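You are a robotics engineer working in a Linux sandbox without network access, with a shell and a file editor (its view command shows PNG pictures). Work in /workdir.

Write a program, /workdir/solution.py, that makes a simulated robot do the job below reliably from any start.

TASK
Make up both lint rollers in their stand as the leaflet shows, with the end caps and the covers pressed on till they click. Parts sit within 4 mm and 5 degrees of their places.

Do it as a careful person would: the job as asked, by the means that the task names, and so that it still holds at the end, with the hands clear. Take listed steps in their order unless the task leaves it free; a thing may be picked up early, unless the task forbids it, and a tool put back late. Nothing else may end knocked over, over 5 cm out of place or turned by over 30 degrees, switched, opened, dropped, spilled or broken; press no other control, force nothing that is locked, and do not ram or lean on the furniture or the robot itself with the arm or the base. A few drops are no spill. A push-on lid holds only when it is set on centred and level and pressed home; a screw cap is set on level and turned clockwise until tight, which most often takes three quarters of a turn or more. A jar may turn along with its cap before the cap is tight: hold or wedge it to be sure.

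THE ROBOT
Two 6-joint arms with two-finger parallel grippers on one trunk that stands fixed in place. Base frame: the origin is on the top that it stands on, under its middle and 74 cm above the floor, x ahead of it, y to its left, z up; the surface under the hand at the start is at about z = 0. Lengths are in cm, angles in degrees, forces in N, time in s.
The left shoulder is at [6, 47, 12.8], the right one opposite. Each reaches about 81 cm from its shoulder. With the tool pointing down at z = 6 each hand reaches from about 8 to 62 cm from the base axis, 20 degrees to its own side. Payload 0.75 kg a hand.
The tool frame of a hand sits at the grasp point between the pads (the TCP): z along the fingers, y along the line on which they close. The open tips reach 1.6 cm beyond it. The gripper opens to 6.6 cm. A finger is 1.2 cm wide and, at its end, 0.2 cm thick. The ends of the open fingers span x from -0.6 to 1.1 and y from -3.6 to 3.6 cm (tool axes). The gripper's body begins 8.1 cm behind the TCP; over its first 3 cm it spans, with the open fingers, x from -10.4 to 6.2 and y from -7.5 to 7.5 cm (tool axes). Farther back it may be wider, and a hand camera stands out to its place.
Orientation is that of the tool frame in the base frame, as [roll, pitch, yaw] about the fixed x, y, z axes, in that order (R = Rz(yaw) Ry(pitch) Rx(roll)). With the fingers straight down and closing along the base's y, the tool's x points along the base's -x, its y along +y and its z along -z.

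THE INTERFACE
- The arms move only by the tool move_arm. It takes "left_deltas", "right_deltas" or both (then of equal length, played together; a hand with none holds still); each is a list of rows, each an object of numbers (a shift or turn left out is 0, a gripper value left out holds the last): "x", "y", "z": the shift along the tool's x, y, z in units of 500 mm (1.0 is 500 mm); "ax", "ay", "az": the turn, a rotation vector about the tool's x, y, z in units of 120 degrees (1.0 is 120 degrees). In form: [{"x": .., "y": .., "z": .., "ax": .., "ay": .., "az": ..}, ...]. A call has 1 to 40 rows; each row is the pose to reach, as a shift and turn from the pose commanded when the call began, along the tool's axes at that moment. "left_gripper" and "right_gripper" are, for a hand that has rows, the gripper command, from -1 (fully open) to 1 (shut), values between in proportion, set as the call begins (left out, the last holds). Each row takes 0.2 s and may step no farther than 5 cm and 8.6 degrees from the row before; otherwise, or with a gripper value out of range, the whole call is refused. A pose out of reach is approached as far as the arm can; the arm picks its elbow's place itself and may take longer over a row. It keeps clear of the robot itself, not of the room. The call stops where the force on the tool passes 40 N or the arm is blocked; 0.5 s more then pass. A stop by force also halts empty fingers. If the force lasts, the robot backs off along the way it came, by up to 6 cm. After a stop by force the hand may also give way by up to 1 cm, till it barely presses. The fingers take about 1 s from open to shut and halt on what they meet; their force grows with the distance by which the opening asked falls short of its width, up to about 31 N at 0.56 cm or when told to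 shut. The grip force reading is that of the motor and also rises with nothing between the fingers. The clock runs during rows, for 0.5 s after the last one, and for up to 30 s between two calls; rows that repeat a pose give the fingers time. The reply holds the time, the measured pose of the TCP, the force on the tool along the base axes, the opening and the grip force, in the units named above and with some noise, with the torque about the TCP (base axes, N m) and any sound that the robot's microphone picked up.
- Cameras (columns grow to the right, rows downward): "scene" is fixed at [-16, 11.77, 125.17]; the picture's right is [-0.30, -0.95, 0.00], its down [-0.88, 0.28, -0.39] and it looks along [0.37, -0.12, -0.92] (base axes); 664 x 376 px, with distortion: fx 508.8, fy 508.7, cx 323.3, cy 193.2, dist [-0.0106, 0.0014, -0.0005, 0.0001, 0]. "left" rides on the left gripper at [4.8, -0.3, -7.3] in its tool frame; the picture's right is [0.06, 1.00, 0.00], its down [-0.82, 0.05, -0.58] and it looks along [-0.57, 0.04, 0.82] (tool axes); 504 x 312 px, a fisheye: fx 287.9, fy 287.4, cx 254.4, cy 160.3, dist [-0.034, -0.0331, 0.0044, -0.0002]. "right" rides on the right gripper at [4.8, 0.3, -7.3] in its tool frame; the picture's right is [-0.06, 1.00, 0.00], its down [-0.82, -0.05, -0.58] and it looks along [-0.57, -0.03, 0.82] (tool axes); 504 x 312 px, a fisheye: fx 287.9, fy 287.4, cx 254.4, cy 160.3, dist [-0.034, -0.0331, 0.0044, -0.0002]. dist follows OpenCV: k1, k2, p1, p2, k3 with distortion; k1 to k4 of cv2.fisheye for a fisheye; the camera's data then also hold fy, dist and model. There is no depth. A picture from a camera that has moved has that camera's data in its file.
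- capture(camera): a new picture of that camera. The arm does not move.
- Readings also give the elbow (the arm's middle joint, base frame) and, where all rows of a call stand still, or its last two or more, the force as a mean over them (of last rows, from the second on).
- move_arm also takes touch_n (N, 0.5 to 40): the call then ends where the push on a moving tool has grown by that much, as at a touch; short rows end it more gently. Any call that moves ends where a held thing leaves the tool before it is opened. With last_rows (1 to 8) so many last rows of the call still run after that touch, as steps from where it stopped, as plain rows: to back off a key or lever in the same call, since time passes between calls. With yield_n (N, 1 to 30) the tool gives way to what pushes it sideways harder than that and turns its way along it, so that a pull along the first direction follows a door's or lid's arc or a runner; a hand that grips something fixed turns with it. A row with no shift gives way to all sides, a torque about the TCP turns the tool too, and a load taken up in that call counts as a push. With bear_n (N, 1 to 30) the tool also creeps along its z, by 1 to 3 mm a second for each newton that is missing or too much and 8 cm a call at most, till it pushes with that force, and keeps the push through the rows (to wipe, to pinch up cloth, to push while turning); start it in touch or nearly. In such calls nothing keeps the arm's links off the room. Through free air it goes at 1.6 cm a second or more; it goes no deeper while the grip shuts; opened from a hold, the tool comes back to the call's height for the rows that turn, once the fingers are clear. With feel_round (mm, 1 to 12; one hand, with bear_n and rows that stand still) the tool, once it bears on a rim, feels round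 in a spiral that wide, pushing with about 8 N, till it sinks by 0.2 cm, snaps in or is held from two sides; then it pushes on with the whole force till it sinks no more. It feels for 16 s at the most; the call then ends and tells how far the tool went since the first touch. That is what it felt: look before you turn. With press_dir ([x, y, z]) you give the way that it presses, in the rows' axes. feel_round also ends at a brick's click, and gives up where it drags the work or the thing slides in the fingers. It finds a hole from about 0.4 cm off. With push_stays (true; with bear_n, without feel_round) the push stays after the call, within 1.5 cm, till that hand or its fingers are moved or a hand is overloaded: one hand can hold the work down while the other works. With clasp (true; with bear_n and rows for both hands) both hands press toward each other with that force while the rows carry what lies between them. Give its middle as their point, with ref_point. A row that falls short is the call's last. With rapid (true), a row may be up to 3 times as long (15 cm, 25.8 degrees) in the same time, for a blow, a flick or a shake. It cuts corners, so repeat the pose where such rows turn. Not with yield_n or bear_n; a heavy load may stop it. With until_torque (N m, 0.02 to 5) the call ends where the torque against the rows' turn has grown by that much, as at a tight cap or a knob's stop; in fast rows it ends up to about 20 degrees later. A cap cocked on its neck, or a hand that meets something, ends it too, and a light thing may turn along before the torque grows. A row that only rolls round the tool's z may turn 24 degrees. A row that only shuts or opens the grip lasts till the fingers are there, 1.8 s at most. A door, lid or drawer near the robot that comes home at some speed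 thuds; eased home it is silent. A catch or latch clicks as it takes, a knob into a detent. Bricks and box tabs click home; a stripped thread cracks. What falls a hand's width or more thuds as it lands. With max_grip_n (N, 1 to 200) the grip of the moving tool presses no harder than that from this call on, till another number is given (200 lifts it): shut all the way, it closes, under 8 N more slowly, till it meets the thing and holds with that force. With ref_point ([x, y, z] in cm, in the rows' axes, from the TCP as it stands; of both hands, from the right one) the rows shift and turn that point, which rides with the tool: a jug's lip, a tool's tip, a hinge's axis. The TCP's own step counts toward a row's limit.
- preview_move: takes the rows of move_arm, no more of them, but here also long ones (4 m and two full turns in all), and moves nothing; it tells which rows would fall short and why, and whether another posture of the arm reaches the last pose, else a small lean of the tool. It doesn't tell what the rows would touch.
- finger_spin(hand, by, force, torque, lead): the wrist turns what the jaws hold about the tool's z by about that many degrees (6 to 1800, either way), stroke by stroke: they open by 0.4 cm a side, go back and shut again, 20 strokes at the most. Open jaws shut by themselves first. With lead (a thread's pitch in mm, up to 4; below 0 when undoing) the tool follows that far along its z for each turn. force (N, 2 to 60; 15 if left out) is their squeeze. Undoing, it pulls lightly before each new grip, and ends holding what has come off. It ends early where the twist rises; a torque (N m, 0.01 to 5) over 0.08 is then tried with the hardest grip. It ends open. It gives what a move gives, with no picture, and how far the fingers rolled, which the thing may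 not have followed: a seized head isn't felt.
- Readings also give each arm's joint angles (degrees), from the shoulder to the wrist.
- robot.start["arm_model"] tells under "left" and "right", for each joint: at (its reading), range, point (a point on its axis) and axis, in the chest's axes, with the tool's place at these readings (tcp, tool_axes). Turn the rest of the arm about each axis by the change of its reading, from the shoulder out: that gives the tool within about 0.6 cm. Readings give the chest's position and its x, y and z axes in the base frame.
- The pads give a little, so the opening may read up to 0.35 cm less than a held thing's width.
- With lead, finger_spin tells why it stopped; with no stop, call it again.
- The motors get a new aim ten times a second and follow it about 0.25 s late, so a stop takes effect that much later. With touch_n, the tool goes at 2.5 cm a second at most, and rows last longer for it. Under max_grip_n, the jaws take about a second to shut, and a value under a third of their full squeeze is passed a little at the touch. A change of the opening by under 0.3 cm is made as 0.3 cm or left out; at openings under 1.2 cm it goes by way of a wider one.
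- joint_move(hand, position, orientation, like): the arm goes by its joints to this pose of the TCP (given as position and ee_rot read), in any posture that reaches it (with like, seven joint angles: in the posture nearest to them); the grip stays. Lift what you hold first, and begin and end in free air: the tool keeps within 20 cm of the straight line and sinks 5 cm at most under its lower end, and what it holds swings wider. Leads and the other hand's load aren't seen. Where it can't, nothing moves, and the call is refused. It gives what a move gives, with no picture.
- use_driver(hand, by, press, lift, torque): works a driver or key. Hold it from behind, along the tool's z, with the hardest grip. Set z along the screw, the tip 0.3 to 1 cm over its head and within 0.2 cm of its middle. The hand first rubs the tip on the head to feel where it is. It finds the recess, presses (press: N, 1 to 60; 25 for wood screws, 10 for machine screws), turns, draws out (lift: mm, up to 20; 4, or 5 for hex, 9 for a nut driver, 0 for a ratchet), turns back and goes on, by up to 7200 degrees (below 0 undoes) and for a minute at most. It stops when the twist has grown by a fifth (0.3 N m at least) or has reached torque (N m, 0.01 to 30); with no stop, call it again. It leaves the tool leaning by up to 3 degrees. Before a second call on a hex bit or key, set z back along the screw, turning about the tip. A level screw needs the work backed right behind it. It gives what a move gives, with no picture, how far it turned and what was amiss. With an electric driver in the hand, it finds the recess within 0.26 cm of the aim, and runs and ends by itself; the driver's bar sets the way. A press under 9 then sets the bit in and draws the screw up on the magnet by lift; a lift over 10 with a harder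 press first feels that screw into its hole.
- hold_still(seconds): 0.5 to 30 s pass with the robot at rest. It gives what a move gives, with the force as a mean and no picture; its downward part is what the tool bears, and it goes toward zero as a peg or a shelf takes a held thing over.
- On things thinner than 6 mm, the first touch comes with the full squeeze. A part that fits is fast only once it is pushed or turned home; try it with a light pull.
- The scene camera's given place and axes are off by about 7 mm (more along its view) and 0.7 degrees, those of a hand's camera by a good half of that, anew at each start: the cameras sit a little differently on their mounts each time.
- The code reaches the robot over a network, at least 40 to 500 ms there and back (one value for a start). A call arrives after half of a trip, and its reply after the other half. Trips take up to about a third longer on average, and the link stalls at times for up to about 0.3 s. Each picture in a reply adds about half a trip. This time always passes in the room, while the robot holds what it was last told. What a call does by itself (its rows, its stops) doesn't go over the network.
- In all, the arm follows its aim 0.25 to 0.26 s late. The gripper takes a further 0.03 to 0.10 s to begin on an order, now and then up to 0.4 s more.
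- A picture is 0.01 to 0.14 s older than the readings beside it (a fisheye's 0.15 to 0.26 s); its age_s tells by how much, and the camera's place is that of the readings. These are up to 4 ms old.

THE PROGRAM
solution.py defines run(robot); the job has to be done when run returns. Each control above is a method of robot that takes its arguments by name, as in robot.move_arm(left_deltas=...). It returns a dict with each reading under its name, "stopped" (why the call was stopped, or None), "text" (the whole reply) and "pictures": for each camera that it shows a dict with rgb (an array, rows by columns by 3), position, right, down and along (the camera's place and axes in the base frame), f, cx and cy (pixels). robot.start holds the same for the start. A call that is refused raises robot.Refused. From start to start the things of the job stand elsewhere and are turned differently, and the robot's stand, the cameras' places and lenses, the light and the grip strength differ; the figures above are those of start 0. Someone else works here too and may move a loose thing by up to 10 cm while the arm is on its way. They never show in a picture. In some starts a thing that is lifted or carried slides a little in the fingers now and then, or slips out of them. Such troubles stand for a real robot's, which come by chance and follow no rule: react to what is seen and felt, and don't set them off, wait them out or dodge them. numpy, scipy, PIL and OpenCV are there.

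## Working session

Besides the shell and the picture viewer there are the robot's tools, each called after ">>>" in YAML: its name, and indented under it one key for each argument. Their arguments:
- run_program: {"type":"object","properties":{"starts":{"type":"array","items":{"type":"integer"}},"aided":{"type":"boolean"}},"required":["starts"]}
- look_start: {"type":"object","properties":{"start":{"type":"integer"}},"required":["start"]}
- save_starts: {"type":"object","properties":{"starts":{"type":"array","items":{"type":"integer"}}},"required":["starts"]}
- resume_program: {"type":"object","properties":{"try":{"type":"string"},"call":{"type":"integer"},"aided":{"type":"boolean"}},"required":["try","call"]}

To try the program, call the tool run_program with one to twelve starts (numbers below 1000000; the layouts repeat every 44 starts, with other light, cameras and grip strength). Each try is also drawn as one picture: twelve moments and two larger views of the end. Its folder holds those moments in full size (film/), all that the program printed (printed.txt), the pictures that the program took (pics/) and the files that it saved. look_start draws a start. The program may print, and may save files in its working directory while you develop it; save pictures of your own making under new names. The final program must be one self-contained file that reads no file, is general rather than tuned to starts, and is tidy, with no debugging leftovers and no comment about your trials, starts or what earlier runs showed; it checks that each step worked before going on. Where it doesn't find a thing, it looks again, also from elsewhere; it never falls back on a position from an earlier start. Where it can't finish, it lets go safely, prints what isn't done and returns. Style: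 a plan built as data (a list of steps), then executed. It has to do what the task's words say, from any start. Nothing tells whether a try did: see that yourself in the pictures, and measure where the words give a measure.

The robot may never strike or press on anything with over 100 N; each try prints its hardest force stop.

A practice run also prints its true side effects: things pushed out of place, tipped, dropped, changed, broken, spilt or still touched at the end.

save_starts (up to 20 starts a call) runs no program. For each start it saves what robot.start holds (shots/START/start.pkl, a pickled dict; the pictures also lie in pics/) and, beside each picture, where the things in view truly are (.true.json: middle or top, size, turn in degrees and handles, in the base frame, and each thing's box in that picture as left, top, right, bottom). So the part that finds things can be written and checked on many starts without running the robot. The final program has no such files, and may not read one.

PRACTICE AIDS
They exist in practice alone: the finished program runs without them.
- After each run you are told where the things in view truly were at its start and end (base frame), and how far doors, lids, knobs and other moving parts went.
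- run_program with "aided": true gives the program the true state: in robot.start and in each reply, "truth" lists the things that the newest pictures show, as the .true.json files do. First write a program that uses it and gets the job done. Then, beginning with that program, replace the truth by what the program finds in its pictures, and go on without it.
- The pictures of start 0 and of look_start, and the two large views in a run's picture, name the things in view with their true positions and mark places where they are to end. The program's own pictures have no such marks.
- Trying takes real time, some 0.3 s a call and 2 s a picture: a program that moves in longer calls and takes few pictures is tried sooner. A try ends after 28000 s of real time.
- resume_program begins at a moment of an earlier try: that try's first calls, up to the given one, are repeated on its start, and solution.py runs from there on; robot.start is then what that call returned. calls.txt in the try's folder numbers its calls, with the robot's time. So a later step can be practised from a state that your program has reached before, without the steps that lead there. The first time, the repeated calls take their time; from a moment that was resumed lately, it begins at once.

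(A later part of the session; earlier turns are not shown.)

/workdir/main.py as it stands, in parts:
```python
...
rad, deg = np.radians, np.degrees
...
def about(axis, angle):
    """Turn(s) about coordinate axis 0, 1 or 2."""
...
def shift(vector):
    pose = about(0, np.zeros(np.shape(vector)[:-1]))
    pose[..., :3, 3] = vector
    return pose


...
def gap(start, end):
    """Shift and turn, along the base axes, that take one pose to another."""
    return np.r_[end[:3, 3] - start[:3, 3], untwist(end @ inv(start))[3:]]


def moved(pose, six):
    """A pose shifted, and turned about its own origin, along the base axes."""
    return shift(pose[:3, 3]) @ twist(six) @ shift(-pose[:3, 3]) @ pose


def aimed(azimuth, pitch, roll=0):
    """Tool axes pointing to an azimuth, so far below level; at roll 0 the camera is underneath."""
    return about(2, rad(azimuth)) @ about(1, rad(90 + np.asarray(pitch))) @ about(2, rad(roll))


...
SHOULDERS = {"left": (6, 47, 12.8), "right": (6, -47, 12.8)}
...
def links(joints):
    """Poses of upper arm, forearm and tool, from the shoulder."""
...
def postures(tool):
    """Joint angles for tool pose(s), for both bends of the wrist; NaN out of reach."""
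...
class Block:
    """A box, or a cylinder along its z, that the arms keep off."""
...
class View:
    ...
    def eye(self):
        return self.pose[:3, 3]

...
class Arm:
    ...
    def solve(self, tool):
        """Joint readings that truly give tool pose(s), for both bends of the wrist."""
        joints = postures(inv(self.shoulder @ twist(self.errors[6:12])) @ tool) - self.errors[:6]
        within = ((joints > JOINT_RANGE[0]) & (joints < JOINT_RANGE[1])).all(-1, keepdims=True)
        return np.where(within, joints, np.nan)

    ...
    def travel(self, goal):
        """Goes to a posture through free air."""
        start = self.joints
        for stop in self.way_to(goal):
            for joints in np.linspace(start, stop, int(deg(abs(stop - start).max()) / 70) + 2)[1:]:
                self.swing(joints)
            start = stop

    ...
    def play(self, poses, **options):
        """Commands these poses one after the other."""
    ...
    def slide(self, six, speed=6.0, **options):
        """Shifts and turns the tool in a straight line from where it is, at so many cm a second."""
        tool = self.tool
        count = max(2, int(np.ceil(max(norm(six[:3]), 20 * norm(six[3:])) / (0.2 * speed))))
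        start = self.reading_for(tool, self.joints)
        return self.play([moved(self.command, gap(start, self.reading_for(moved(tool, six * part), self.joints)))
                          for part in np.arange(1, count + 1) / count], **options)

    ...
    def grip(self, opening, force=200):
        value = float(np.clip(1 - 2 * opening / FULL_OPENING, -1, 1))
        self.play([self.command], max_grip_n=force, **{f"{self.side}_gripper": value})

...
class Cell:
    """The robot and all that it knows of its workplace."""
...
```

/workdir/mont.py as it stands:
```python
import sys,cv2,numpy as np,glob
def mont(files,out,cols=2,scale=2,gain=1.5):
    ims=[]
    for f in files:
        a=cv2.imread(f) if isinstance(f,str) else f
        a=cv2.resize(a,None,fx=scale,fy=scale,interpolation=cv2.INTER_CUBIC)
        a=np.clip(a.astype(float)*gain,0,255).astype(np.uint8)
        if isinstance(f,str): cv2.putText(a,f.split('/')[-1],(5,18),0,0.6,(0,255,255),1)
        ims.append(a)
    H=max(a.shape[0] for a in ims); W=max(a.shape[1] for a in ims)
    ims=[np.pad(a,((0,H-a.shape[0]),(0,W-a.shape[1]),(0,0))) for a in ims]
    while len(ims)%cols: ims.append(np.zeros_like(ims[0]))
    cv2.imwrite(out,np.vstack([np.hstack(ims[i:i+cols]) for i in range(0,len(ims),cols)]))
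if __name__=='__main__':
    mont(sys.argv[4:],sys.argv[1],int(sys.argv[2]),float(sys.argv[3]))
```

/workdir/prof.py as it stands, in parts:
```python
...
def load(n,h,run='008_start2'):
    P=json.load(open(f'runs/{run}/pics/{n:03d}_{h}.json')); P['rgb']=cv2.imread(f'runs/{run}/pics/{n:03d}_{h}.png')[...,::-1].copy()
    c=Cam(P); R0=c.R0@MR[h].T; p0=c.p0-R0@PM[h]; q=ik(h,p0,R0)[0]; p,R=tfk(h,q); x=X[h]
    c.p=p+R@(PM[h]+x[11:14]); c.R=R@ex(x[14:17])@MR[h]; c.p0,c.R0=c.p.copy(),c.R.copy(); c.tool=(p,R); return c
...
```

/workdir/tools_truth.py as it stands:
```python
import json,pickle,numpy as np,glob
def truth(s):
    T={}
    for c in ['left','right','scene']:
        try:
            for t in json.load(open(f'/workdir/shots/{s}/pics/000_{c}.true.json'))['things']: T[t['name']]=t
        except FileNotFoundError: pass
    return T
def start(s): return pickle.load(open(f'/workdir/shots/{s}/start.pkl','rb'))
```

```bash
cd /workdir && cat > t8.py <<'E'
from fake import *
import matplotlib
E
python3 -c "import matplotlib" 2>&1; cat > t8.py <<'E'
from fake import *
for n in (0,3):
    L=pickle.load(open(f'runs/011_start{n}/log.pkl','rb'))
    for half in ((L[:42],L[42:]) if n==0 else (L[:42],)):
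        q0=half[0][0]; print('start',n,deg(q0))
        for q,j,rd,f,t in half:
            jj=postures(inv(shift(SHOULDERS['right']))@rd); jj=jj[np.argmax(np.cos(jj-j).sum(1))]
            print('%5.1f'%deg(q-q0)[0],deg((jj-q)*[1,1,-1,1,1,1]).round(2),f)
E
python3 t8.py | cut -c1-90
```

```text
Traceback (most recent call last):
  File "<string>", line 1, in <module>
    import matplotlib
ModuleNotFoundError: No module named 'matplotlib'
start 0 [64.48  3.5  84.84 -3.07 56.78  5.35]
  0.0 [-0.21  2.19  0.13  0.16  0.54  0.07] [ 5.5 10.8  2.3]
  0.5 [-0.21  1.66 -0.42  0.12 -0.02 -0.33] [ 1.5  2.6 -2. ]
  1.0 [-0.05  1.19 -0.52 -0.45  0.25  0.01] [-1.7 -4.2 -5.1]
  1.5 [-0.12  0.71 -0.82 -0.16  0.02 -0.03] [-2.4 -4.9 -3.5]
  2.0 [-0.12  0.17 -0.78 -0.41 -0.05  0.08] [ -2.4 -10.1  -5.1]
  2.5 [-0.23  0.13 -0.79 -0.14 -0.04 -0.28] [ -4.  -10.8  -4.5]
  3.0 [-0.25  0.34 -0.62 -0.08  0.   -0.18] [-2.5 -7.9 -3.4]
  3.5 [-0.25  0.17 -0.84  0.01 -0.1  -0.14] [-4.1 -9.1 -3.8]
  4.0 [-0.16  0.23 -0.79 -0.15 -0.12 -0.06] [ -4.4 -10.2  -4.7]
  3.5 [ 0.06  0.74 -0.24  0.25 -0.03  0.1 ] [-1.3 -1.8 -0.2]
  3.0 [ 0.08  1.26 -0.07  0.34  0.14  0.03] [2.9 6.3 4.2]
  2.5 [-0.01  1.73 -0.08  0.48  0.19 -0.32] [3.6 8.9 3.5]
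  2.0 [ 0.01  2.02 -0.28  0.14  0.15 -0.07] [4.4 9.7 2.2]
  1.5 [ 0.12  2.22  0.09  0.32  0.57 -0.02] [ 4.4 11.3  2.5]
  1.0 [ 0.12  2.   -0.23  0.09  0.28 -0.1 ] [ 5.  11.5  3.3]
  0.5 [ 0.17  1.94 -0.23  0.03  0.19  0.05] [ 3.8 10.9  3.2]
  0.0 [ 0.12  2.18  0.09  0.32  0.49 -0.07] [ 4.4 10.5  3.2]
 -0.5 [ 0.16  2.13 -0.08  0.29  0.21 -0.08] [ 4.7 10.7  4.1]
 -1.0 [ 0.4   2.41  0.28 -0.17  0.54  0.33] [ 5.  11.5  3.7]
 -1.5 [ 0.06  2.24  0.2   0.3   0.38 -0.08] [ 4.1 10.5  3.7]
 -2.0 [0.23 2.26 0.23 0.13 0.49 0.13] [ 5.4 10.8  4. ]
 -2.5 [ 0.14  2.35  0.35  0.22  0.67 -0.09] [ 5.3 11.5  3.7]
 -3.0 [ 0.09  2.12 -0.07  0.29  0.12 -0.11] [ 4.7 11.3  3.6]
 -3.5 [ 0.24  2.12  0.08 -0.08  0.43  0.24] [ 4.1 10.1  4. ]
 -4.0 [ 0.26  2.2   0.09 -0.01  0.48  0.25] [ 6.3 10.4  3.7]
 -3.5 [-0.09  1.71 -0.4  -0.21  0.02 -0.07] [ 1.   3.1 -2.1]
 -3.0 [-0.02  1.2  -0.86 -0.32 -0.24  0.12] [-0.6 -2.7 -4.9]
 -2.5 [ 0.04  0.69 -0.69 -0.54  0.12  0.24] [-2.5 -6.3 -5.7]
 -2.0 [-0.14  0.25 -0.58  0.04  0.18 -0.03] [-2.6 -6.8 -4.2]
 -1.5 [-0.03  0.26 -0.45 -0.46  0.24  0.17] [-2.7 -8.7 -5.4]
 -1.0 [-0.19  0.22 -0.58  0.01  0.34 -0.13] [-3.5 -8.8 -4.7]
 -0.5 [-0.1  -0.11 -1.02 -0.37 -0.15  0.04] [-2.  -5.8 -2.1]
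  0.0 [-0.07  0.14 -0.74 -0.32 -0.05  0.24] [-3.8 -9.4 -5.2]
  2.0 [-0.22  0.25 -0.4   0.01  0.21 -0.22] [-3.5 -9.9 -4.4]
  2.0 [-0.17  0.28 -0.34 -0.09  0.24 -0.05] [-2.5 -7.5 -3.5]
  2.0 [-0.21  0.29 -0.31  0.06  0.24 -0.16] [-2.7 -6.8 -3.7]
 -2.0 [-0.01  2.56  0.85  0.27  0.89 -0.25] [ 4.9 10.8  3. ]
 -2.0 [-0.04  2.53  0.82  0.28  0.88 -0.29] [ 4.8 10.5  4.4]
 -2.0 [-0.05  2.5   0.77  0.29  0.87 -0.3 ] [4.3 9.7 3.1]
  2.0 [-0.53  0.11 -0.71  0.15  0.05 -0.81] [-3.7 -8.6 -4.3]
 -2.0 [ 0.06  2.07  0.17  0.36  0.4  -0.13] [ 5.5 10.9  3.6]
  0.0 [-0.22  0.06 -0.74 -0.44  0.03  0.01] [-3.5 -8.  -4.9]
start 0 [ 85.02  15.48 101.74 -92.3   63.3  -64.46]
  0.0 [-0.13  0.34  0.13  0.57 -0.12  0.22] [1.6 0.2 3.2]
  0.5 [-0.1   0.05 -0.43  0.3  -0.17 -0.21] [ 1.2 -3.4  1.6]
  1.0 [-0.19  0.15 -0.72  0.24 -0.18 -0.28] [ 0.  -9.8  0.5]
  1.5 [-0.22 -0.02 -1.21 -0.16 -0.34  0.19] [ 0.  -9.   0.1]
  2.0 [-0.17  0.35 -0.66  0.39 -0.09 -0.16] [-0.3 -7.4  0.7]
  2.5 [-0.14  0.1  -0.99 -0.01 -0.22 -0.19] [ 1.3 -9.3 -1. ]
  3.0 [-0.23  0.18 -0.66  0.34 -0.28 -0.12] [  1.2 -10.3   0.1]
  3.5 [-0.28  0.04 -0.86  0.15 -0.51 -0.02] [ 0.3 -8.7 -0.5]
  4.0 [-0.22  0.26 -0.41  0.55 -0.38 -0.45] [ 0.5 -9.9 -0.6]
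  3.5 [0.31 0.77 0.07 0.74 0.2  0.07] [-0.2  1.2  2. ]
  3.0 [ 0.1   1.26 -0.01  0.42  0.09  0.11] [-1.   5.5  0.9]
  2.5 [ 0.2   1.78 -0.01  0.41  0.16  0.25] [-1.2  8.9 -2.3]
  2.0 [0.28 2.2  0.03 0.26 0.06 0.45] [-1.4 10.7 -2.2]
  1.5 [0.18 2.35 0.06 0.33 0.07 0.25] [-1.4 11.1 -3.2]
  1.0 [ 0.08  2.14 -0.13  0.36 -0.03  0.25] [ 0.6  8.3 -2.9]
  0.5 [ 0.11  2.16 -0.14  0.2  -0.11  0.21] [ 0.2  9.4 -2.1]
  0.0 [0.11 2.3  0.11 0.63 0.03 0.29] [-0.4 11.3 -2.3]
 -0.5 [ 0.08  2.18 -0.29  0.11  0.    0.53] [-0.2  9.4 -2.9]
 -1.0 [ 0.03  2.2  -0.09  0.37 -0.24  0.27] [ 0.  10.6 -2. ]
 -1.5 [0.22 2.42 0.21 0.5  0.25 0.43] [ 0.1 11.4 -2.6]
 -2.0 [0.14 2.3  0.16 0.74 0.1  0.11] [-0.3 10.6 -3. ]
 -2.5 [ 0.17  2.15 -0.16  0.35  0.06  0.43] [ 0.  10.6 -2.3]
 -3.0 [ 0.1   2.13 -0.02  0.46 -0.23  0.12] [ 0.6 11.  -1.8]
 -3.5 [0.11 2.42 0.17 0.31 0.03 0.53] [ 0.8 10.6 -2.9]
 -4.0 [ 0.09  2.22  0.1   0.67 -0.11  0.13] [ 1.2 11.5 -1.7]
 -3.5 [-0.23  1.73 -0.38  0.23 -0.25  0.01] [ 1.3  3.6 -1.8]
 -3.0 [-0.35  1.17 -1.01 -0.27 -0.63  0.15] [-0.2 -3.1 -2.9]
 -2.5 [-0.18  0.74 -0.67 -0.04 -0.13 -0.18] [ 0.2 -6.4 -0.8]
 -2.0 [-0.28  0.22 -0.81  0.27 -0.27 -0.01] [ 0.  -9.2 -0.3]
 -1.5 [-0.28  0.19 -0.97 -0.22 -0.39  0.01] [ 0.6 -9.6 -0.5]
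 -1.0 [-0.21  0.3  -0.67 -0.08 -0.14 -0.09] [  0.  -10.2   0.2]
 -0.5 [-0.22  0.24 -0.78 -0.27 -0.31  0.02] [ 0.4 -8.2  0.4]
  0.0 [-0.21  0.24 -0.84 -0.09 -0.18  0.05] [ 0.2 -9.5  0.1]
  2.0 [-0.15  0.37 -0.57  0.21 -0.28 -0.31] [ 0.1 -8.5  0.2]
  2.0 [-0.14  0.37 -0.55  0.22 -0.27 -0.29] [ 0.5 -7.7  0. ]
  2.0 [-0.11  0.45 -0.41  0.31 -0.16 -0.34] [ 1.1 -7.8  1. ]
 -2.0 [ 0.28  2.22  0.2   0.69 -0.02 -0.08] [-0.1 11.1 -2.8]
 -2.0 [ 0.28  2.2   0.15  0.67 -0.02 -0.07] [ 0.8  9.7 -2.4]
 -2.0 [ 0.26  2.18  0.13  0.65 -0.03 -0.06] [-0.1 10.1 -2.2]
  2.0 [ 0.05  0.23 -0.86  0.35  0.08 -0.27] [  0.5 -10.    0.1]
 -2.0 [ 0.18  2.01 -0.04  0.66 -0.01 -0.06] [-0.1 10.  -1.7]
  0.0 [-0.32  0.29 -0.47  0.31 -0.38 -0.68] [  0.9 -10.1   0. ]
start 3 [64.48  3.5  84.84 -3.07 56.78  5.35]
  0.0 [-0.29  2.28  0.18  0.27  0.49 -0.13] [ 6.1 10.9  3.8]
  0.5 [ 0.04  1.78 -0.27 -0.34  0.05  0.21] [3.1 5.7 0. ]
  1.0 [-0.21  1.26 -0.56  0.04  0.08 -0.13] [-2.4 -3.9 -4.8]
  1.5 [-0.01  0.77 -0.65 -0.4   0.16  0.1 ] [-2.  -7.7 -5.4]
  2.0 [-0.17  0.24 -1.03 -0.05 -0.12 -0.04] [-4.6 -9.8 -5.7]
  2.5 [-0.05 -0.14 -1.41 -0.4  -0.59  0.17] [ -4.  -10.8  -5.8]
  3.0 [-0.11  0.05 -0.97 -0.13 -0.16 -0.12] [ -4.2 -10.8  -6.3]
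  3.5 [-0.06  0.08 -1.02 -0.33 -0.24  0.01] [ -4.3 -10.7  -6.3]
  4.0 [-0.02  0.21 -0.73 -0.4  -0.    0.1 ] [ -4.  -11.1  -6.4]
  3.5 [ 0.25  0.62 -0.34 -0.16  0.24  0.32] [0.3 1.8 3. ]
  3.0 [ 0.16  1.19 -0.02  0.04  0.19  0.24] [2.4 7.2 4.7]
  2.5 [ 0.06  1.71  0.22  0.31  0.41 -0.01] [4.7 9.2 5.3]
  2.0 [ 0.05  2.17  0.26  0.41  0.5  -0.09] [ 4.2 12.   4.1]
  1.5 [ 0.03  2.4   0.16  0.25  0.47 -0.05] [ 4.5 13.4  3.8]
  1.0 [-0.01  2.32  0.06  0.35  0.32 -0.09] [ 4.9 12.7  4.5]
  0.5 [ 0.15  2.47  0.32  0.26  0.6  -0.  ] [ 6.2 11.9  4. ]
  0.0 [0.03 2.26 0.12 0.12 0.36 0.14] [ 5.1 12.3  4.4]
 -0.5 [0.07 2.21 0.06 0.13 0.48 0.1 ] [ 5.3 12.5  3.7]
 -1.0 [0.09 2.39 0.27 0.03 0.64 0.12] [ 4.6 10.   3.3]
 -1.5 [-0.02  2.23  0.21  0.6   0.59 -0.16] [ 5.4 12.6  4.1]
 -2.0 [ 0.01  2.2   0.06  0.39  0.47 -0.03] [ 5.3 11.7  4.1]
 -2.5 [-0.02  2.36  0.33  0.6   0.64 -0.19] [ 5.2 11.7  4.3]
 -3.0 [ 0.08  2.27  0.14  0.19  0.38 -0.09] [ 5.8 11.1  4.8]
 -3.5 [ 0.06  2.32  0.25  0.47  0.47 -0.16] [ 5.6 11.6  4.8]
 -4.0 [-0.18  2.3   0.19  0.61  0.42 -0.39] [ 6.1 10.5  3.8]
 -3.5 [-0.27  1.69 -0.48  0.04 -0.18 -0.34] [ 2.8  3.9 -1.5]
 -3.0 [-0.07  1.16 -0.71 -0.13  0.04 -0.06] [-1.3 -4.2 -6.2]
 -2.5 [-0.11  0.73 -0.52 -0.34  0.32 -0.1 ] [-5.1 -8.1 -6.5]
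 -2.0 [-0.31  0.19 -0.76  0.04  0.16 -0.16] [ -5.2 -10.   -5.7]
 -1.5 [-0.14  0.06 -0.96 -0.28 -0.18  0.01] [-3.8 -9.8 -6.5]
 -1.0 [ 0.02  0.04 -0.97 -0.53 -0.12  0.37] [ -4.7 -10.1  -7.1]
 -0.5 [-0.2   0.1  -0.84  0.03  0.08 -0.35] [-4.1 -7.8 -4.6]
  0.0 [-0.08  0.01 -1.06 -0.35 -0.14  0.01] [ -4.4 -10.6  -5.5]
  2.0 [-0.23  0.11 -0.86 -0.14  0.01 -0.4 ] [-4.4 -9.8 -5.1]
  2.0 [-0.18  0.14 -0.78 -0.17  0.06 -0.34] [-3.6 -8.8 -4.4]
  2.0 [-0.18  0.16 -0.71 -0.17  0.11 -0.34] [-3.  -7.9 -4.1]
 -2.0 [0.13 2.29 0.23 0.06 0.47 0.25] [ 5.  11.6  5.3]
 -2.0 [0.11 2.28 0.21 0.02 0.46 0.18] [ 3.9 10.9  3.9]
 -2.0 [0.09 2.24 0.16 0.03 0.45 0.16] [ 5.7 10.7  3.4]
  2.0 [-0.14  0.11 -0.8  -0.47 -0.1   0.  ] [-3.8 -9.6 -5. ]
 -2.0 [0.01 2.5  0.5  0.44 0.52 0.02] [ 6.  12.5  4.4]
  0.0 [-0.21  0.47 -1.09 -0.06 -0.35 -0.32] [-3.1 -7.7 -5.6]
```

```bash
cd /workdir && cat > t8.py <<'E'
from fake import *
S=shift(SHOULDERS['right'])
for k in (0,1):
  A=[]
  for n in (0,3):
    half=pickle.load(open(f'runs/011_start{n}/log.pkl','rb'))[42*k:42*k+42]
    E=np.array([gap(S@links(q)[2],rd) for q,j,rd,f,t in half[12:25]]); E[:,3:]=deg(E[:,3:]); print(E.mean(0),E.std(0)); A.append(E-E.mean(0))
  print(np.c_[A[0],A[1]])
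E
python3 t8.py
```

```text
[ 0.03  0.45 -1.91 -2.17  1.26  0.11] [0.05 0.08 0.05 0.12 0.12 0.06]
[ 0.1   0.46 -1.94 -2.2   1.43  0.05] [0.06 0.04 0.07 0.12 0.15 0.07]
[[ 0.05 -0.14 -0.07 -0.02 -0.19 -0.05 -0.09 -0.02  0.15  0.13 -0.14  0.07]
 [-0.07 -0.05 -0.06 -0.17  0.12  0.01 -0.02 -0.02 -0.12 -0.19 -0.12  0.01]
 [-0.02 -0.12 -0.04 -0.09 -0.19  0.08 -0.   -0.02 -0.08 -0.03 -0.08  0.01]
 [-0.03 -0.09  0.03  0.05 -0.22  0.01 -0.09  0.06 -0.08 -0.18 -0.04  0.08]
 [-0.04 -0.02 -0.01 -0.04  0.11  0.04  0.04 -0.03  0.01  0.03 -0.18 -0.15]
 [-0.05  0.02 -0.02  0.11  0.02  0.1  -0.01 -0.07 -0.01 -0.08 -0.12 -0.1 ]
 [-0.07  0.12 -0.06 -0.19 -0.08 -0.02  0.03 -0.01 -0.03 -0.21 -0.12 -0.1 ]
 [ 0.07  0.04  0.05  0.12  0.07 -0.01 -0.04 -0.01  0.05  0.09  0.22  0.03]
 [-0.01  0.08  0.04  0.04  0.08 -0.03 -0.01 -0.04  0.    0.05  0.11 -0.06]
 [ 0.05  0.06  0.02 -0.12  0.14  0.03  0.    0.04  0.03  0.06  0.26  0.03]
 [ 0.06  0.04  0.02  0.24  0.05  0.05  0.04  0.03  0.02  0.05 -0.1   0.06]
 [ 0.04  0.02  0.08  0.06 -0.03 -0.11  0.    0.08  0.04  0.14  0.14  0.09]
 [ 0.02  0.05  0.02  0.02  0.12 -0.11  0.15 -0.01  0.02  0.14  0.17  0.03]]
[-0.07  0.36 -2.02 -1.91  0.69 -0.11] [0.05 0.05 0.04 0.12 0.18 0.13]
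[-0.08  0.39 -2.08 -2.02  0.64 -0.12] [0.04 0.05 0.05 0.18 0.16 0.14]
[[-0.14  0.01  0.1   0.17 -0.24  0.12 -0.05 -0.09  0.01  0.21  0.1  -0.07]
 [-0.05  0.   -0.04 -0.14 -0.22  0.02 -0.02 -0.08 -0.03 -0.19 -0.23  0.15]
 [ 0.01 -0.09  0.01 -0.11 -0.13 -0.   -0.01 -0.01 -0.07  0.03 -0.28  0.01]
 [-0.02 -0.03  0.02 -0.18 -0.22  0.19  0.02 -0.07 -0.07 -0.17  0.    0.  ]
 [ 0.02 -0.02 -0.04  0.04  0.13 -0.16 -0.04 -0.03 -0.11 -0.01 -0.14 -0.03]
 [ 0.03 -0.09 -0.05 -0.06 -0.19  0.04 -0.04  0.02  0.01 -0.14  0.1   0.06]
 [ 0.05 -0.   -0.05 -0.09  0.07  0.12 -0.02  0.03  0.02  0.13  0.08 -0.37]
 [-0.02  0.05 -0.    0.16  0.01 -0.21 -0.    0.04  0.01 -0.36 -0.06 -0.14]
 [ 0.02 -0.   -0.02 -0.03  0.2  -0.21 -0.04  0.04  0.   -0.05 -0.01  0.02]
 [-0.02 -0.04  0.01  0.05  0.03 -0.02  0.02  0.03  0.05  0.24  0.01 -0.01]
 [ 0.01  0.05  0.04 -0.06  0.16  0.18  0.06  0.01  0.04  0.05  0.35  0.08]
 [ 0.06  0.12 -0.01  0.21  0.08 -0.03  0.04  0.06  0.06 -0.03 -0.    0.1 ]
 [ 0.05  0.04  0.    0.02  0.32 -0.04  0.07  0.05  0.06  0.29  0.08  0.18]]
```

```bash
cd /workdir && cat > solution.py <<'E'
import sys,pickle,warnings; sys.path.insert(0,'/workdir'); warnings.simplefilter('ignore')
from main import *
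def run(robot):
    log=[]; c=Cell(robot); T={t['name']:t for t in robot.start['truth']}
    B=np.array(T['lint roller board']['centre'])*[1,1,0]
    c.blocks=[Block(shift([30,0,0]),(60,90,12)),Block(shift(B+[19.9,0,0])@about(1,rad(20))@shift([5,0,14]),(5,24,14.5)),Block(shift([0,0,0]),(6,6,150),True)]
    def go(a,tool):
        Q=a.solve(tool); Q=Q[~np.isnan(Q[:,0])]; Q=Q[abs(Q[:,3])<rad(135)]; a.travel(Q[0])
    L,R=c.arms
    def rec(a,r):
        q=postures(inv(a.shoulder)@a.command); q=q[np.argmax(np.cos(q-a.joints).sum(1))]
        log.append((a.side,q,a.joints,a.reading,a.force,np.array(r[a.side+'_wrist_torque']),r['stopped']))
    try:
        go(L,shift([32,45,32])@aimed(0,90))
        for a,p,az in ((R,[25,-17,0],20),(L,[42,7,0],-80)):
            go(a,shift(np.array(p)+[0,0,18])@aimed(az,65,0)); a.grip(0,15)
            a.slide(np.r_[0,0,-13,0,0,0]); base=a.command
            for d in list(np.arange(1,11,1.))+[8,6,4,2,0]:
                r=a.play([shift([0,0,-d])@base]*3); rec(a,r)
                if d==7:
                    for six in ([1,0,0,0,0,0],[0,1,0,0,0,0],[0,0,0,0,0,.05],[0,0,0,0.05,0,0]):
                        r=a.play([moved(shift([0,0,-d])@base,six)]*3); rec(a,r)
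            a.slide(np.r_[0,0,16,0,0,0]); go(a,shift([32,SHOULDERS[a.side][1]*.97,32])@aimed(0,90))
    finally:
        pickle.dump(log,open('log.pkl','wb'))
E
```

```text
(no output)
```

>>> run_program:
  starts: [0]
  aided: true

```text
start 0: the program crashed; ended at 24 s after 16 calls; force stops 6, the hardest at 67 N; side effects: lint board is still touched; picture: runs/012_start0/film.png
truly, at the start (base frame, cm): large roller handle middle [32.3, 25.9, 4.2], turned -90.0 degrees; large sticky roll middle [41.8, -28.0, 5.8], turned -64.0 degrees; small roller handle middle [31.3, 15.9, 4.2], turned -90.0 degrees; small sticky roll middle [11.7, -26.4, 4.0], turned 137.0 degrees; large end cap middle [47.6, 14.2, 1.6], turned -178.0 degrees; large roller cover middle [46.2, -20.2, 3.4], turned -165.0 degrees; small end cap middle [30.5, -15.1, 1.6], turned 9.0 degrees; small roller cover middle [34.1, -25.6, 2.9], turned 168.0 degrees; lint roller stand middle [29.5, -1.0, 3.3], turned -90.0 degrees; lint roller board middle [32.5, -1.0, 2.2], turned -90.0 degrees; lint roller leaflet middle [62.0, -1.0, 13.3], turned -90.0 degrees
truly, at the end (base frame, cm): large roller handle middle [32.3, 25.9, 4.2], turned -90.0 degrees; large sticky roll middle [41.8, -28.0, 5.8], turned -64.0 degrees; small roller handle middle [31.3, 15.9, 4.2], turned -90.0 degrees; small sticky roll middle [11.7, -26.4, 4.0], turned 137.0 degrees; large end cap middle [47.6, 14.2, 1.6], turned -178.0 degrees; large roller cover middle [46.0, -20.7, 3.4], turned -113.0 degrees; small end cap middle [30.5, -15.1, 1.6], turned 9.0 degrees; small roller cover middle [33.8, -25.5, 2.9], turned 167.0 degrees; lint roller stand middle [29.5, -1.0, 3.3], turned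 -90.0 degrees; lint roller board middle [32.5, -1.0, 2.2], turned -90.0 degrees; lint roller leaflet middle [62.0, -1.0, 13.3], turned -90.0 degrees
Traceback (most recent call last):
  File "solution.py", line 19, in run
    r=a.play([shift([0,0,-d])@base]*3); rec(a,r)
  File "/workdir/main.py", line 758, in play
    reply = self.cell.call("move_arm", self, **{f"{self.side}_deltas": rows}, **options)
  File "/workdir/main.py", line 816, in call
    reply = getattr(self.robot, control)(**arguments)
Refused: row 1 steps farther than a row can; nothing moved
```

```bash
cd /workdir && cat > t8.py <<'E'
from fake import *
L=pickle.load(open(sorted(glob.glob('runs/012*/log.pkl'))[0],'rb'))
def jac(q): 
    t=links(q)[2]; return np.array([gap(t,links(q+1e-5*e)[2])/1e-5 for e in np.eye(6)])
for side in ('right','left'):
    D=[];T=[]
    for s,qc,q,rd,f,tq,st in L:
        if s==side:
            tau=jac(q)@np.r_[f/100,tq]; D.append(qc-q); T.append(-tau); print(rd[:3,3],deg(qc-q).round(1),f,tau.round(2),st or '')
    D=np.array(D);T=np.array(T); print([np.polyfit(D[:,i],T[:,i],1).round(2) for i in range(6)])
E
python3 t8.py
```

```text
[ 24.99 -17.06   4.71] [ 0.2  0.1  0.1 -1.  -0.3  1.3] [-0.5  0.8  5.3] [ 0.17 -1.68 -1.48 -0.12 -0.06  0.04] 
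[ 24.98 -17.09   3.64] [ 0.2  0.1  0.  -0.8 -0.1  1.1] [1.3 1.5 4.3] [-0.19 -1.47 -1.7  -0.28 -0.16  0.01] 
[ 25.01 -17.03   2.69] [ 0.2 -0.   0.1 -1.  -0.2  1.3] [0.6 0.7 4.2] [-0.23 -1.32 -1.23 -0.14  0.07  0.08] 
[ 25.23 -16.73   2.62] [ 0.1  1.4  0.4 -0.4 -0.4  1. ] [-4.2 -5.5 21.7] [ 0.08 -6.58 -2.78 -0.42  0.89 -0.01] 
[ 25.41 -16.4    2.59] [ 0.1  2.8  0.5 -0.2 -0.6  1.2] [ -8.8 -10.2  36.3] [  0.53 -11.13  -4.27  -0.57   1.39  -0.02] 
[ 25.55 -16.09   2.65] [ 0.   0.  -0.   0.1  0.   0. ] [ 0.1 -0.3  8.5] [-0.05 -3.13 -2.32 -0.45 -0.16 -0.03] stopped in row 2 (right hand): the force on the tool passed its limit at 47 N (the readings are from after the stop); the commanded pose is now the measured one
[ 25.73 -15.8    2.63] [-0.  -0.  -0.  -0.2 -0.   0.1] [0.  1.8 3. ] [ 0.36 -1.18 -1.41 -0.25 -0.29 -0.07] stopped in row 3 (right hand): the force on the tool passed its limit at 47 N (the readings are from after the stop); the commanded pose is now the measured one
[ 26.   -15.55   2.65] [ 0.1 -0.   0.  -0.2  0.1  0.4] [2.8 3.  1.5] [-0.23 -1.01 -2.01 -0.33 -0.56  0.  ] stopped in row 3 (right hand): the force on the tool passed its limit at 49 N (the readings are from after the stop); the commanded pose is now the measured one
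[ 26.02 -15.3    2.64] [-0.  -0.  -0.  -0.1 -0.   0.2] [-0.1  2.4  3.4] [ 0.4  -1.23 -1.56 -0.24 -0.2  -0.05] stopped in row 3 (right hand): the force on the tool passed its limit at 47 N (the readings are from after the stop); the commanded pose is now the measured one
[ 26.02 -15.26   2.65] [-0.  0. -0.  0.  0.  0.] [1.2 0.5 2.1] [-0.19 -0.91 -0.99 -0.25 -0.14 -0.06] stopped in row 3 (right hand): the force on the tool passed its limit at 49 N (the readings are from after the stop); the commanded pose is now the measured one
[ 26.05 -15.24   2.65] [-0.  -0.1  0.1 -0.2 -0.1  0.3] [ 0.9 -3.1  2. ] [-0.76 -0.65  0.26 -0.18  0.41 -0.07] stopped in row 3 (right hand): the force on the tool passed its limit at 67 N (the readings are from after the stop); the commanded pose is now the measured one
[array([10.54, -0.  ]), array([201.72,   1.39]), array([252.29,   1.28]), array([10.22,  0.36]), array([140.28,   0.24]), array([-4.09,  0.06])]Traceback (most recent call last):
  File "/workdir/t8.py", line 10, in <module>
    D=np.array(D);T=np.array(T); print([np.polyfit(D[:,i],T[:,i],1).round(2) for i in range(6)])
                                                   ~^^^^^
IndexError: too many indices for array: array is 1-dimensional, but 2 were indexed
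```

```bash
cd /workdir && cat > solution.py <<'E'
import sys,pickle,warnings; sys.path.insert(0,'/workdir'); warnings.simplefilter('ignore')
from main import *
def jac(q): 
    t=links(q)[2]; return np.array([gap(t,links(q+1e-5*e)[2])/1e-5 for e in np.eye(6)])
K=np.array([200,200,250,100,100,100.])
def run(robot):
    log=[]; c=Cell(robot); T={t['name']:t for t in robot.start['truth']}
    B=np.array(T['lint roller board']['centre'])*[1,1,0]
    c.blocks=[Block(shift([30,0,0]),(60,90,12)),Block(shift(B+[19.9,0,0])@about(1,rad(20))@shift([5,0,14]),(5,24,14.5)),Block(shift([0,0,0]),(6,6,150),True)]
    def go(a,tool):
        Q=a.solve(tool); Q=Q[~np.isnan(Q[:,0])]; Q=Q[abs(Q[:,3])<rad(135)]; a.travel(Q[0])
    L,R=c.arms
    def ik(a,p):
        q=postures(inv(a.shoulder)@p); return q[np.argmax(np.cos(q-a.joints).sum(1))]
    def rec(a,r):
        log.append((a.side,ik(a,a.command),ik(a,a.reading),a.reading,a.force,np.array(r[a.side+'_wrist_torque']),r['stopped']))
    try:
        go(L,shift([32,45,32])@aimed(0,90))
        for a,p,az in ((R,[21,-14,0],50),(L,[41,4,0],-80)):
            go(a,shift(np.array(p)+[0,0,18])@aimed(az,60,30)); a.grip(0,15)
            a.slide(np.r_[0,0,-13,0,0,0]); r=a.slide(np.r_[0,0,-4,0,0,0],1.5,touch_n=6); print(r['stopped']); q0=ik(a,a.reading)
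            for F in ([0,0,-8],[0,0,-14],[0,0,-20],[0,0,-26],[6,0,-26],[-6,0,-26],[0,6,-26],[0,-6,-26],[6,6,-26],[-6,-6,-26],[0,0,-20],[0,0,-10]):
                q=q0+jac(q0)@np.r_[np.array(F)/100,0,0,0]/K
                r=a.play([a.shoulder@links(q)[2]]*4); rec(a,r)
                if r['stopped']: break
            a.slide(np.r_[0,0,17,0,0,0]); go(a,shift([32,SHOULDERS[a.side][1]*.97,32])@aimed(0,90))
    finally:
        pickle.dump(log,open('log.pkl','wb'))
E
```

```text
(no output)
```

>>> run_program:
  starts: [0]
  aided: true

```text
start 0: the program ran to its end; ended at 76 s after 40 calls; force stops 0; side effects: none; picture: runs/013_start0/film.png
truly, at the start (base frame, cm): large roller handle middle [32.3, 25.9, 4.2], turned -90.0 degrees; large sticky roll middle [41.8, -28.0, 5.8], turned -64.0 degrees; small roller handle middle [31.3, 15.9, 4.2], turned -90.0 degrees; small sticky roll middle [11.7, -26.4, 4.0], turned 137.0 degrees; large end cap middle [47.6, 14.2, 1.6], turned -178.0 degrees; large roller cover middle [46.2, -20.2, 3.4], turned -165.0 degrees; small end cap middle [30.5, -15.1, 1.6], turned 9.0 degrees; small roller cover middle [34.1, -25.6, 2.9], turned 168.0 degrees; lint roller stand middle [29.5, -1.0, 3.3], turned -90.0 degrees; lint roller board middle [32.5, -1.0, 2.2], turned -90.0 degrees; lint roller leaflet middle [62.0, -1.0, 13.3], turned -90.0 degrees
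truly, at the end (base frame, cm): large roller handle middle [32.3, 25.9, 4.2], turned -90.0 degrees; large sticky roll middle [41.8, -28.0, 5.8], turned -64.0 degrees; small roller handle middle [31.3, 15.9, 4.2], turned -90.0 degrees; small sticky roll middle [11.7, -26.4, 4.0], turned 137.0 degrees; large end cap middle [47.6, 14.2, 1.6], turned -178.0 degrees; large roller cover middle [46.0, -20.7, 3.4], turned -113.0 degrees; small end cap middle [30.5, -15.1, 1.6], turned 9.0 degrees; small roller cover middle [33.8, -25.5, 2.9], turned 167.0 degrees
stopped in row 13 (right hand): the force on the tool changed by as much as was asked; the commanded pose now lies on the row's line, as far along as the tool got
stopped in row 13 (left hand): the force on the tool changed by as much as was asked; the commanded pose now lies on the row's line, as far along as the tool got
```

```bash
cd /workdir && sed -i 's/runs\/012/runs\/013/' t8.py && python3 t8.py
```

```text
[ 20.96 -14.12   2.74] [-0.   1.   0.4 -0.6  0.2  1. ] [3.2 9.8 6.1] [ 0.4  -3.26 -5.91 -0.42 -1.95  0.  ] 
[ 20.93 -14.17   2.73] [-0.   1.6  0.8 -1.1  0.2  1.3] [ 2.9  8.8 12.6] [ 0.24 -5.42 -7.31 -0.44 -2.09  0.1 ] 
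[ 20.89 -14.18   2.69] [-0.3  2.2  1.1  0.7  0.4 -0.5] [ 0.9  9.5 17.8] [ 0.96 -7.25 -8.78 -0.49 -2.5   0.11] 
[ 20.88 -14.2    2.68] [-0.2  2.9  1.4  0.2  0.8  0.6] [ 1.7 10.  22.1] [  0.96  -9.09 -10.56  -0.77  -3.06  -0.01] 
[ 20.89 -14.22   2.68] [-0.7  2.8  1.3 -0.3  0.8  0.8] [-4.   8.3 22.4] [ 2.62 -9.   -9.41 -0.34 -3.36  0.08] 
[ 20.89 -14.21   2.68] [0.4 2.9 1.7 0.3 0.3 0.7] [ 5.4  9.8 23.9] [ -0.36  -9.85 -11.48  -0.98  -2.85   0.04] 
[ 20.89 -14.22   2.68] [-0.   2.7  0.9  0.7 -0.1  0. ] [-1.1 -3.1 25.1] [-0.09 -8.65 -5.94 -0.47 -0.91  0.03] 
[ 20.84 -14.32   2.69] [-0.6  3.2  1.9  0.3  0.9  0.1] [ 1.6 14.7 26.9] [  1.69 -11.43 -13.9   -0.77  -4.45   0.15] 
[ 20.88 -14.32   2.7 ] [-0.5  2.8  0.7 -0.3 -0.1  0.8] [-6.7 -3.3 26.7] [ 1.79 -8.94 -5.55 -0.24 -1.31 -0.04] 
[ 20.84 -14.34   2.69] [ 0.2  3.3  2.  -0.7  0.9  1.9] [ 4.4 16.2 25.7] [  0.97 -11.1  -14.35  -1.06  -4.3    0.  ] 
[ 20.85 -14.36   2.7 ] [-0.2  2.5  0.9 -0.   0.2  0.5] [-1.1  3.6 20.7] [ 0.97 -7.83 -7.34 -0.5  -2.03 -0.02] 
[ 20.87 -14.39   2.73] [-0.1  1.5  0.2 -1.  -0.2  1.2] [0.6 4.2 6.8] [ 0.43 -3.02 -3.8  -0.24 -1.25  0.03] 
[array([132.98,  -0.48]), array([214.34,  -1.2 ]), array([334.37,   2.16]), array([7.03, 0.58]), array([158.44,   1.51]), array([ 1.86, -0.06])]
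[40.98  4.02  2.9 ] [-0.   1.2  0.7  0.3  0.2 -0. ] [ 2.  -1.8  8.3] [ 0.21 -4.89 -3.75 -0.5  -1.    0.01] 
[40.98  4.03  2.89] [-0.1  2.2  1.1  0.8  0.3 -0.8] [ 2.7 -3.5 12.1] [-0.04 -7.38 -5.82 -0.69 -1.72  0.12] 
[40.97  4.03  2.88] [-0.1  3.1  1.6  0.9  0.5 -0.5] [ 7.9 -6.9 23.3] [  0.78 -13.81 -11.26  -1.15  -3.16   0.22] 
[41.    4.02  2.86] [-0.1  4.   2.   1.1  0.9 -0.5] [ 7.8 -8.3 31.6] [  0.27 -18.48 -14.39  -1.78  -3.73   0.17] 
[41.    4.03  2.87] [ 0.7  3.9  1.7  1.2  0.3 -0.4] [-2.  -4.5 25.4] [ -2.27 -14.57  -9.64  -1.89  -1.9   -0.02] 
[40.99  4.03  2.86] [-0.9  4.2  2.2  1.1  1.6 -1.1] [ 19.  -14.5  31.1] [  2.9  -19.5  -18.27  -1.6   -6.22   0.26] 
[40.99  4.05  2.86] [ 0.4  4.2  2.1  1.8  1.3 -1.1] [  6.2 -13.5  28.5] [ -2.16 -17.38 -14.52  -2.27  -3.98   0.21] 
[40.99  4.05  2.87] [-0.7  4.   1.5  1.   0.8 -0.7] [ 2.5  1.4 26.8] [  1.56 -15.01  -9.58  -0.94  -2.09   0.1 ] 
[41.    4.06  2.86] [ 1.2  4.1  1.8  1.9  0.8 -0.5] [  3.3 -13.   27.4] [ -3.19 -16.45 -13.28  -2.45  -3.28   0.1 ] 
[40.97  4.05  2.87] [-1.4  4.1  1.8  0.6  1.3 -0.7] [13.5 -5.3 27.4] [  3.87 -16.5  -13.74  -0.95  -4.46   0.14] 
[40.98  4.06  2.88] [-0.1  3.2  1.4  1.   0.8 -0.7] [ 5.6 -5.4 20. ] [  0.48 -12.03  -9.58  -1.01  -2.8    0.18] 
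[40.9   4.12  2.9 ] [-0.   1.6  0.7  0.1 -0.   0. ] [-0.7  1.6 10.1] [ 0.36 -5.63 -3.16 -0.28 -0.64  0.05] 
[array([165.72,   0.04]), array([255.52,  -1.37]), array([507.06,  -3.17]), array([70.57,  0.09]), array([169.36,   0.77]), array([10.62, -0.02])]
```

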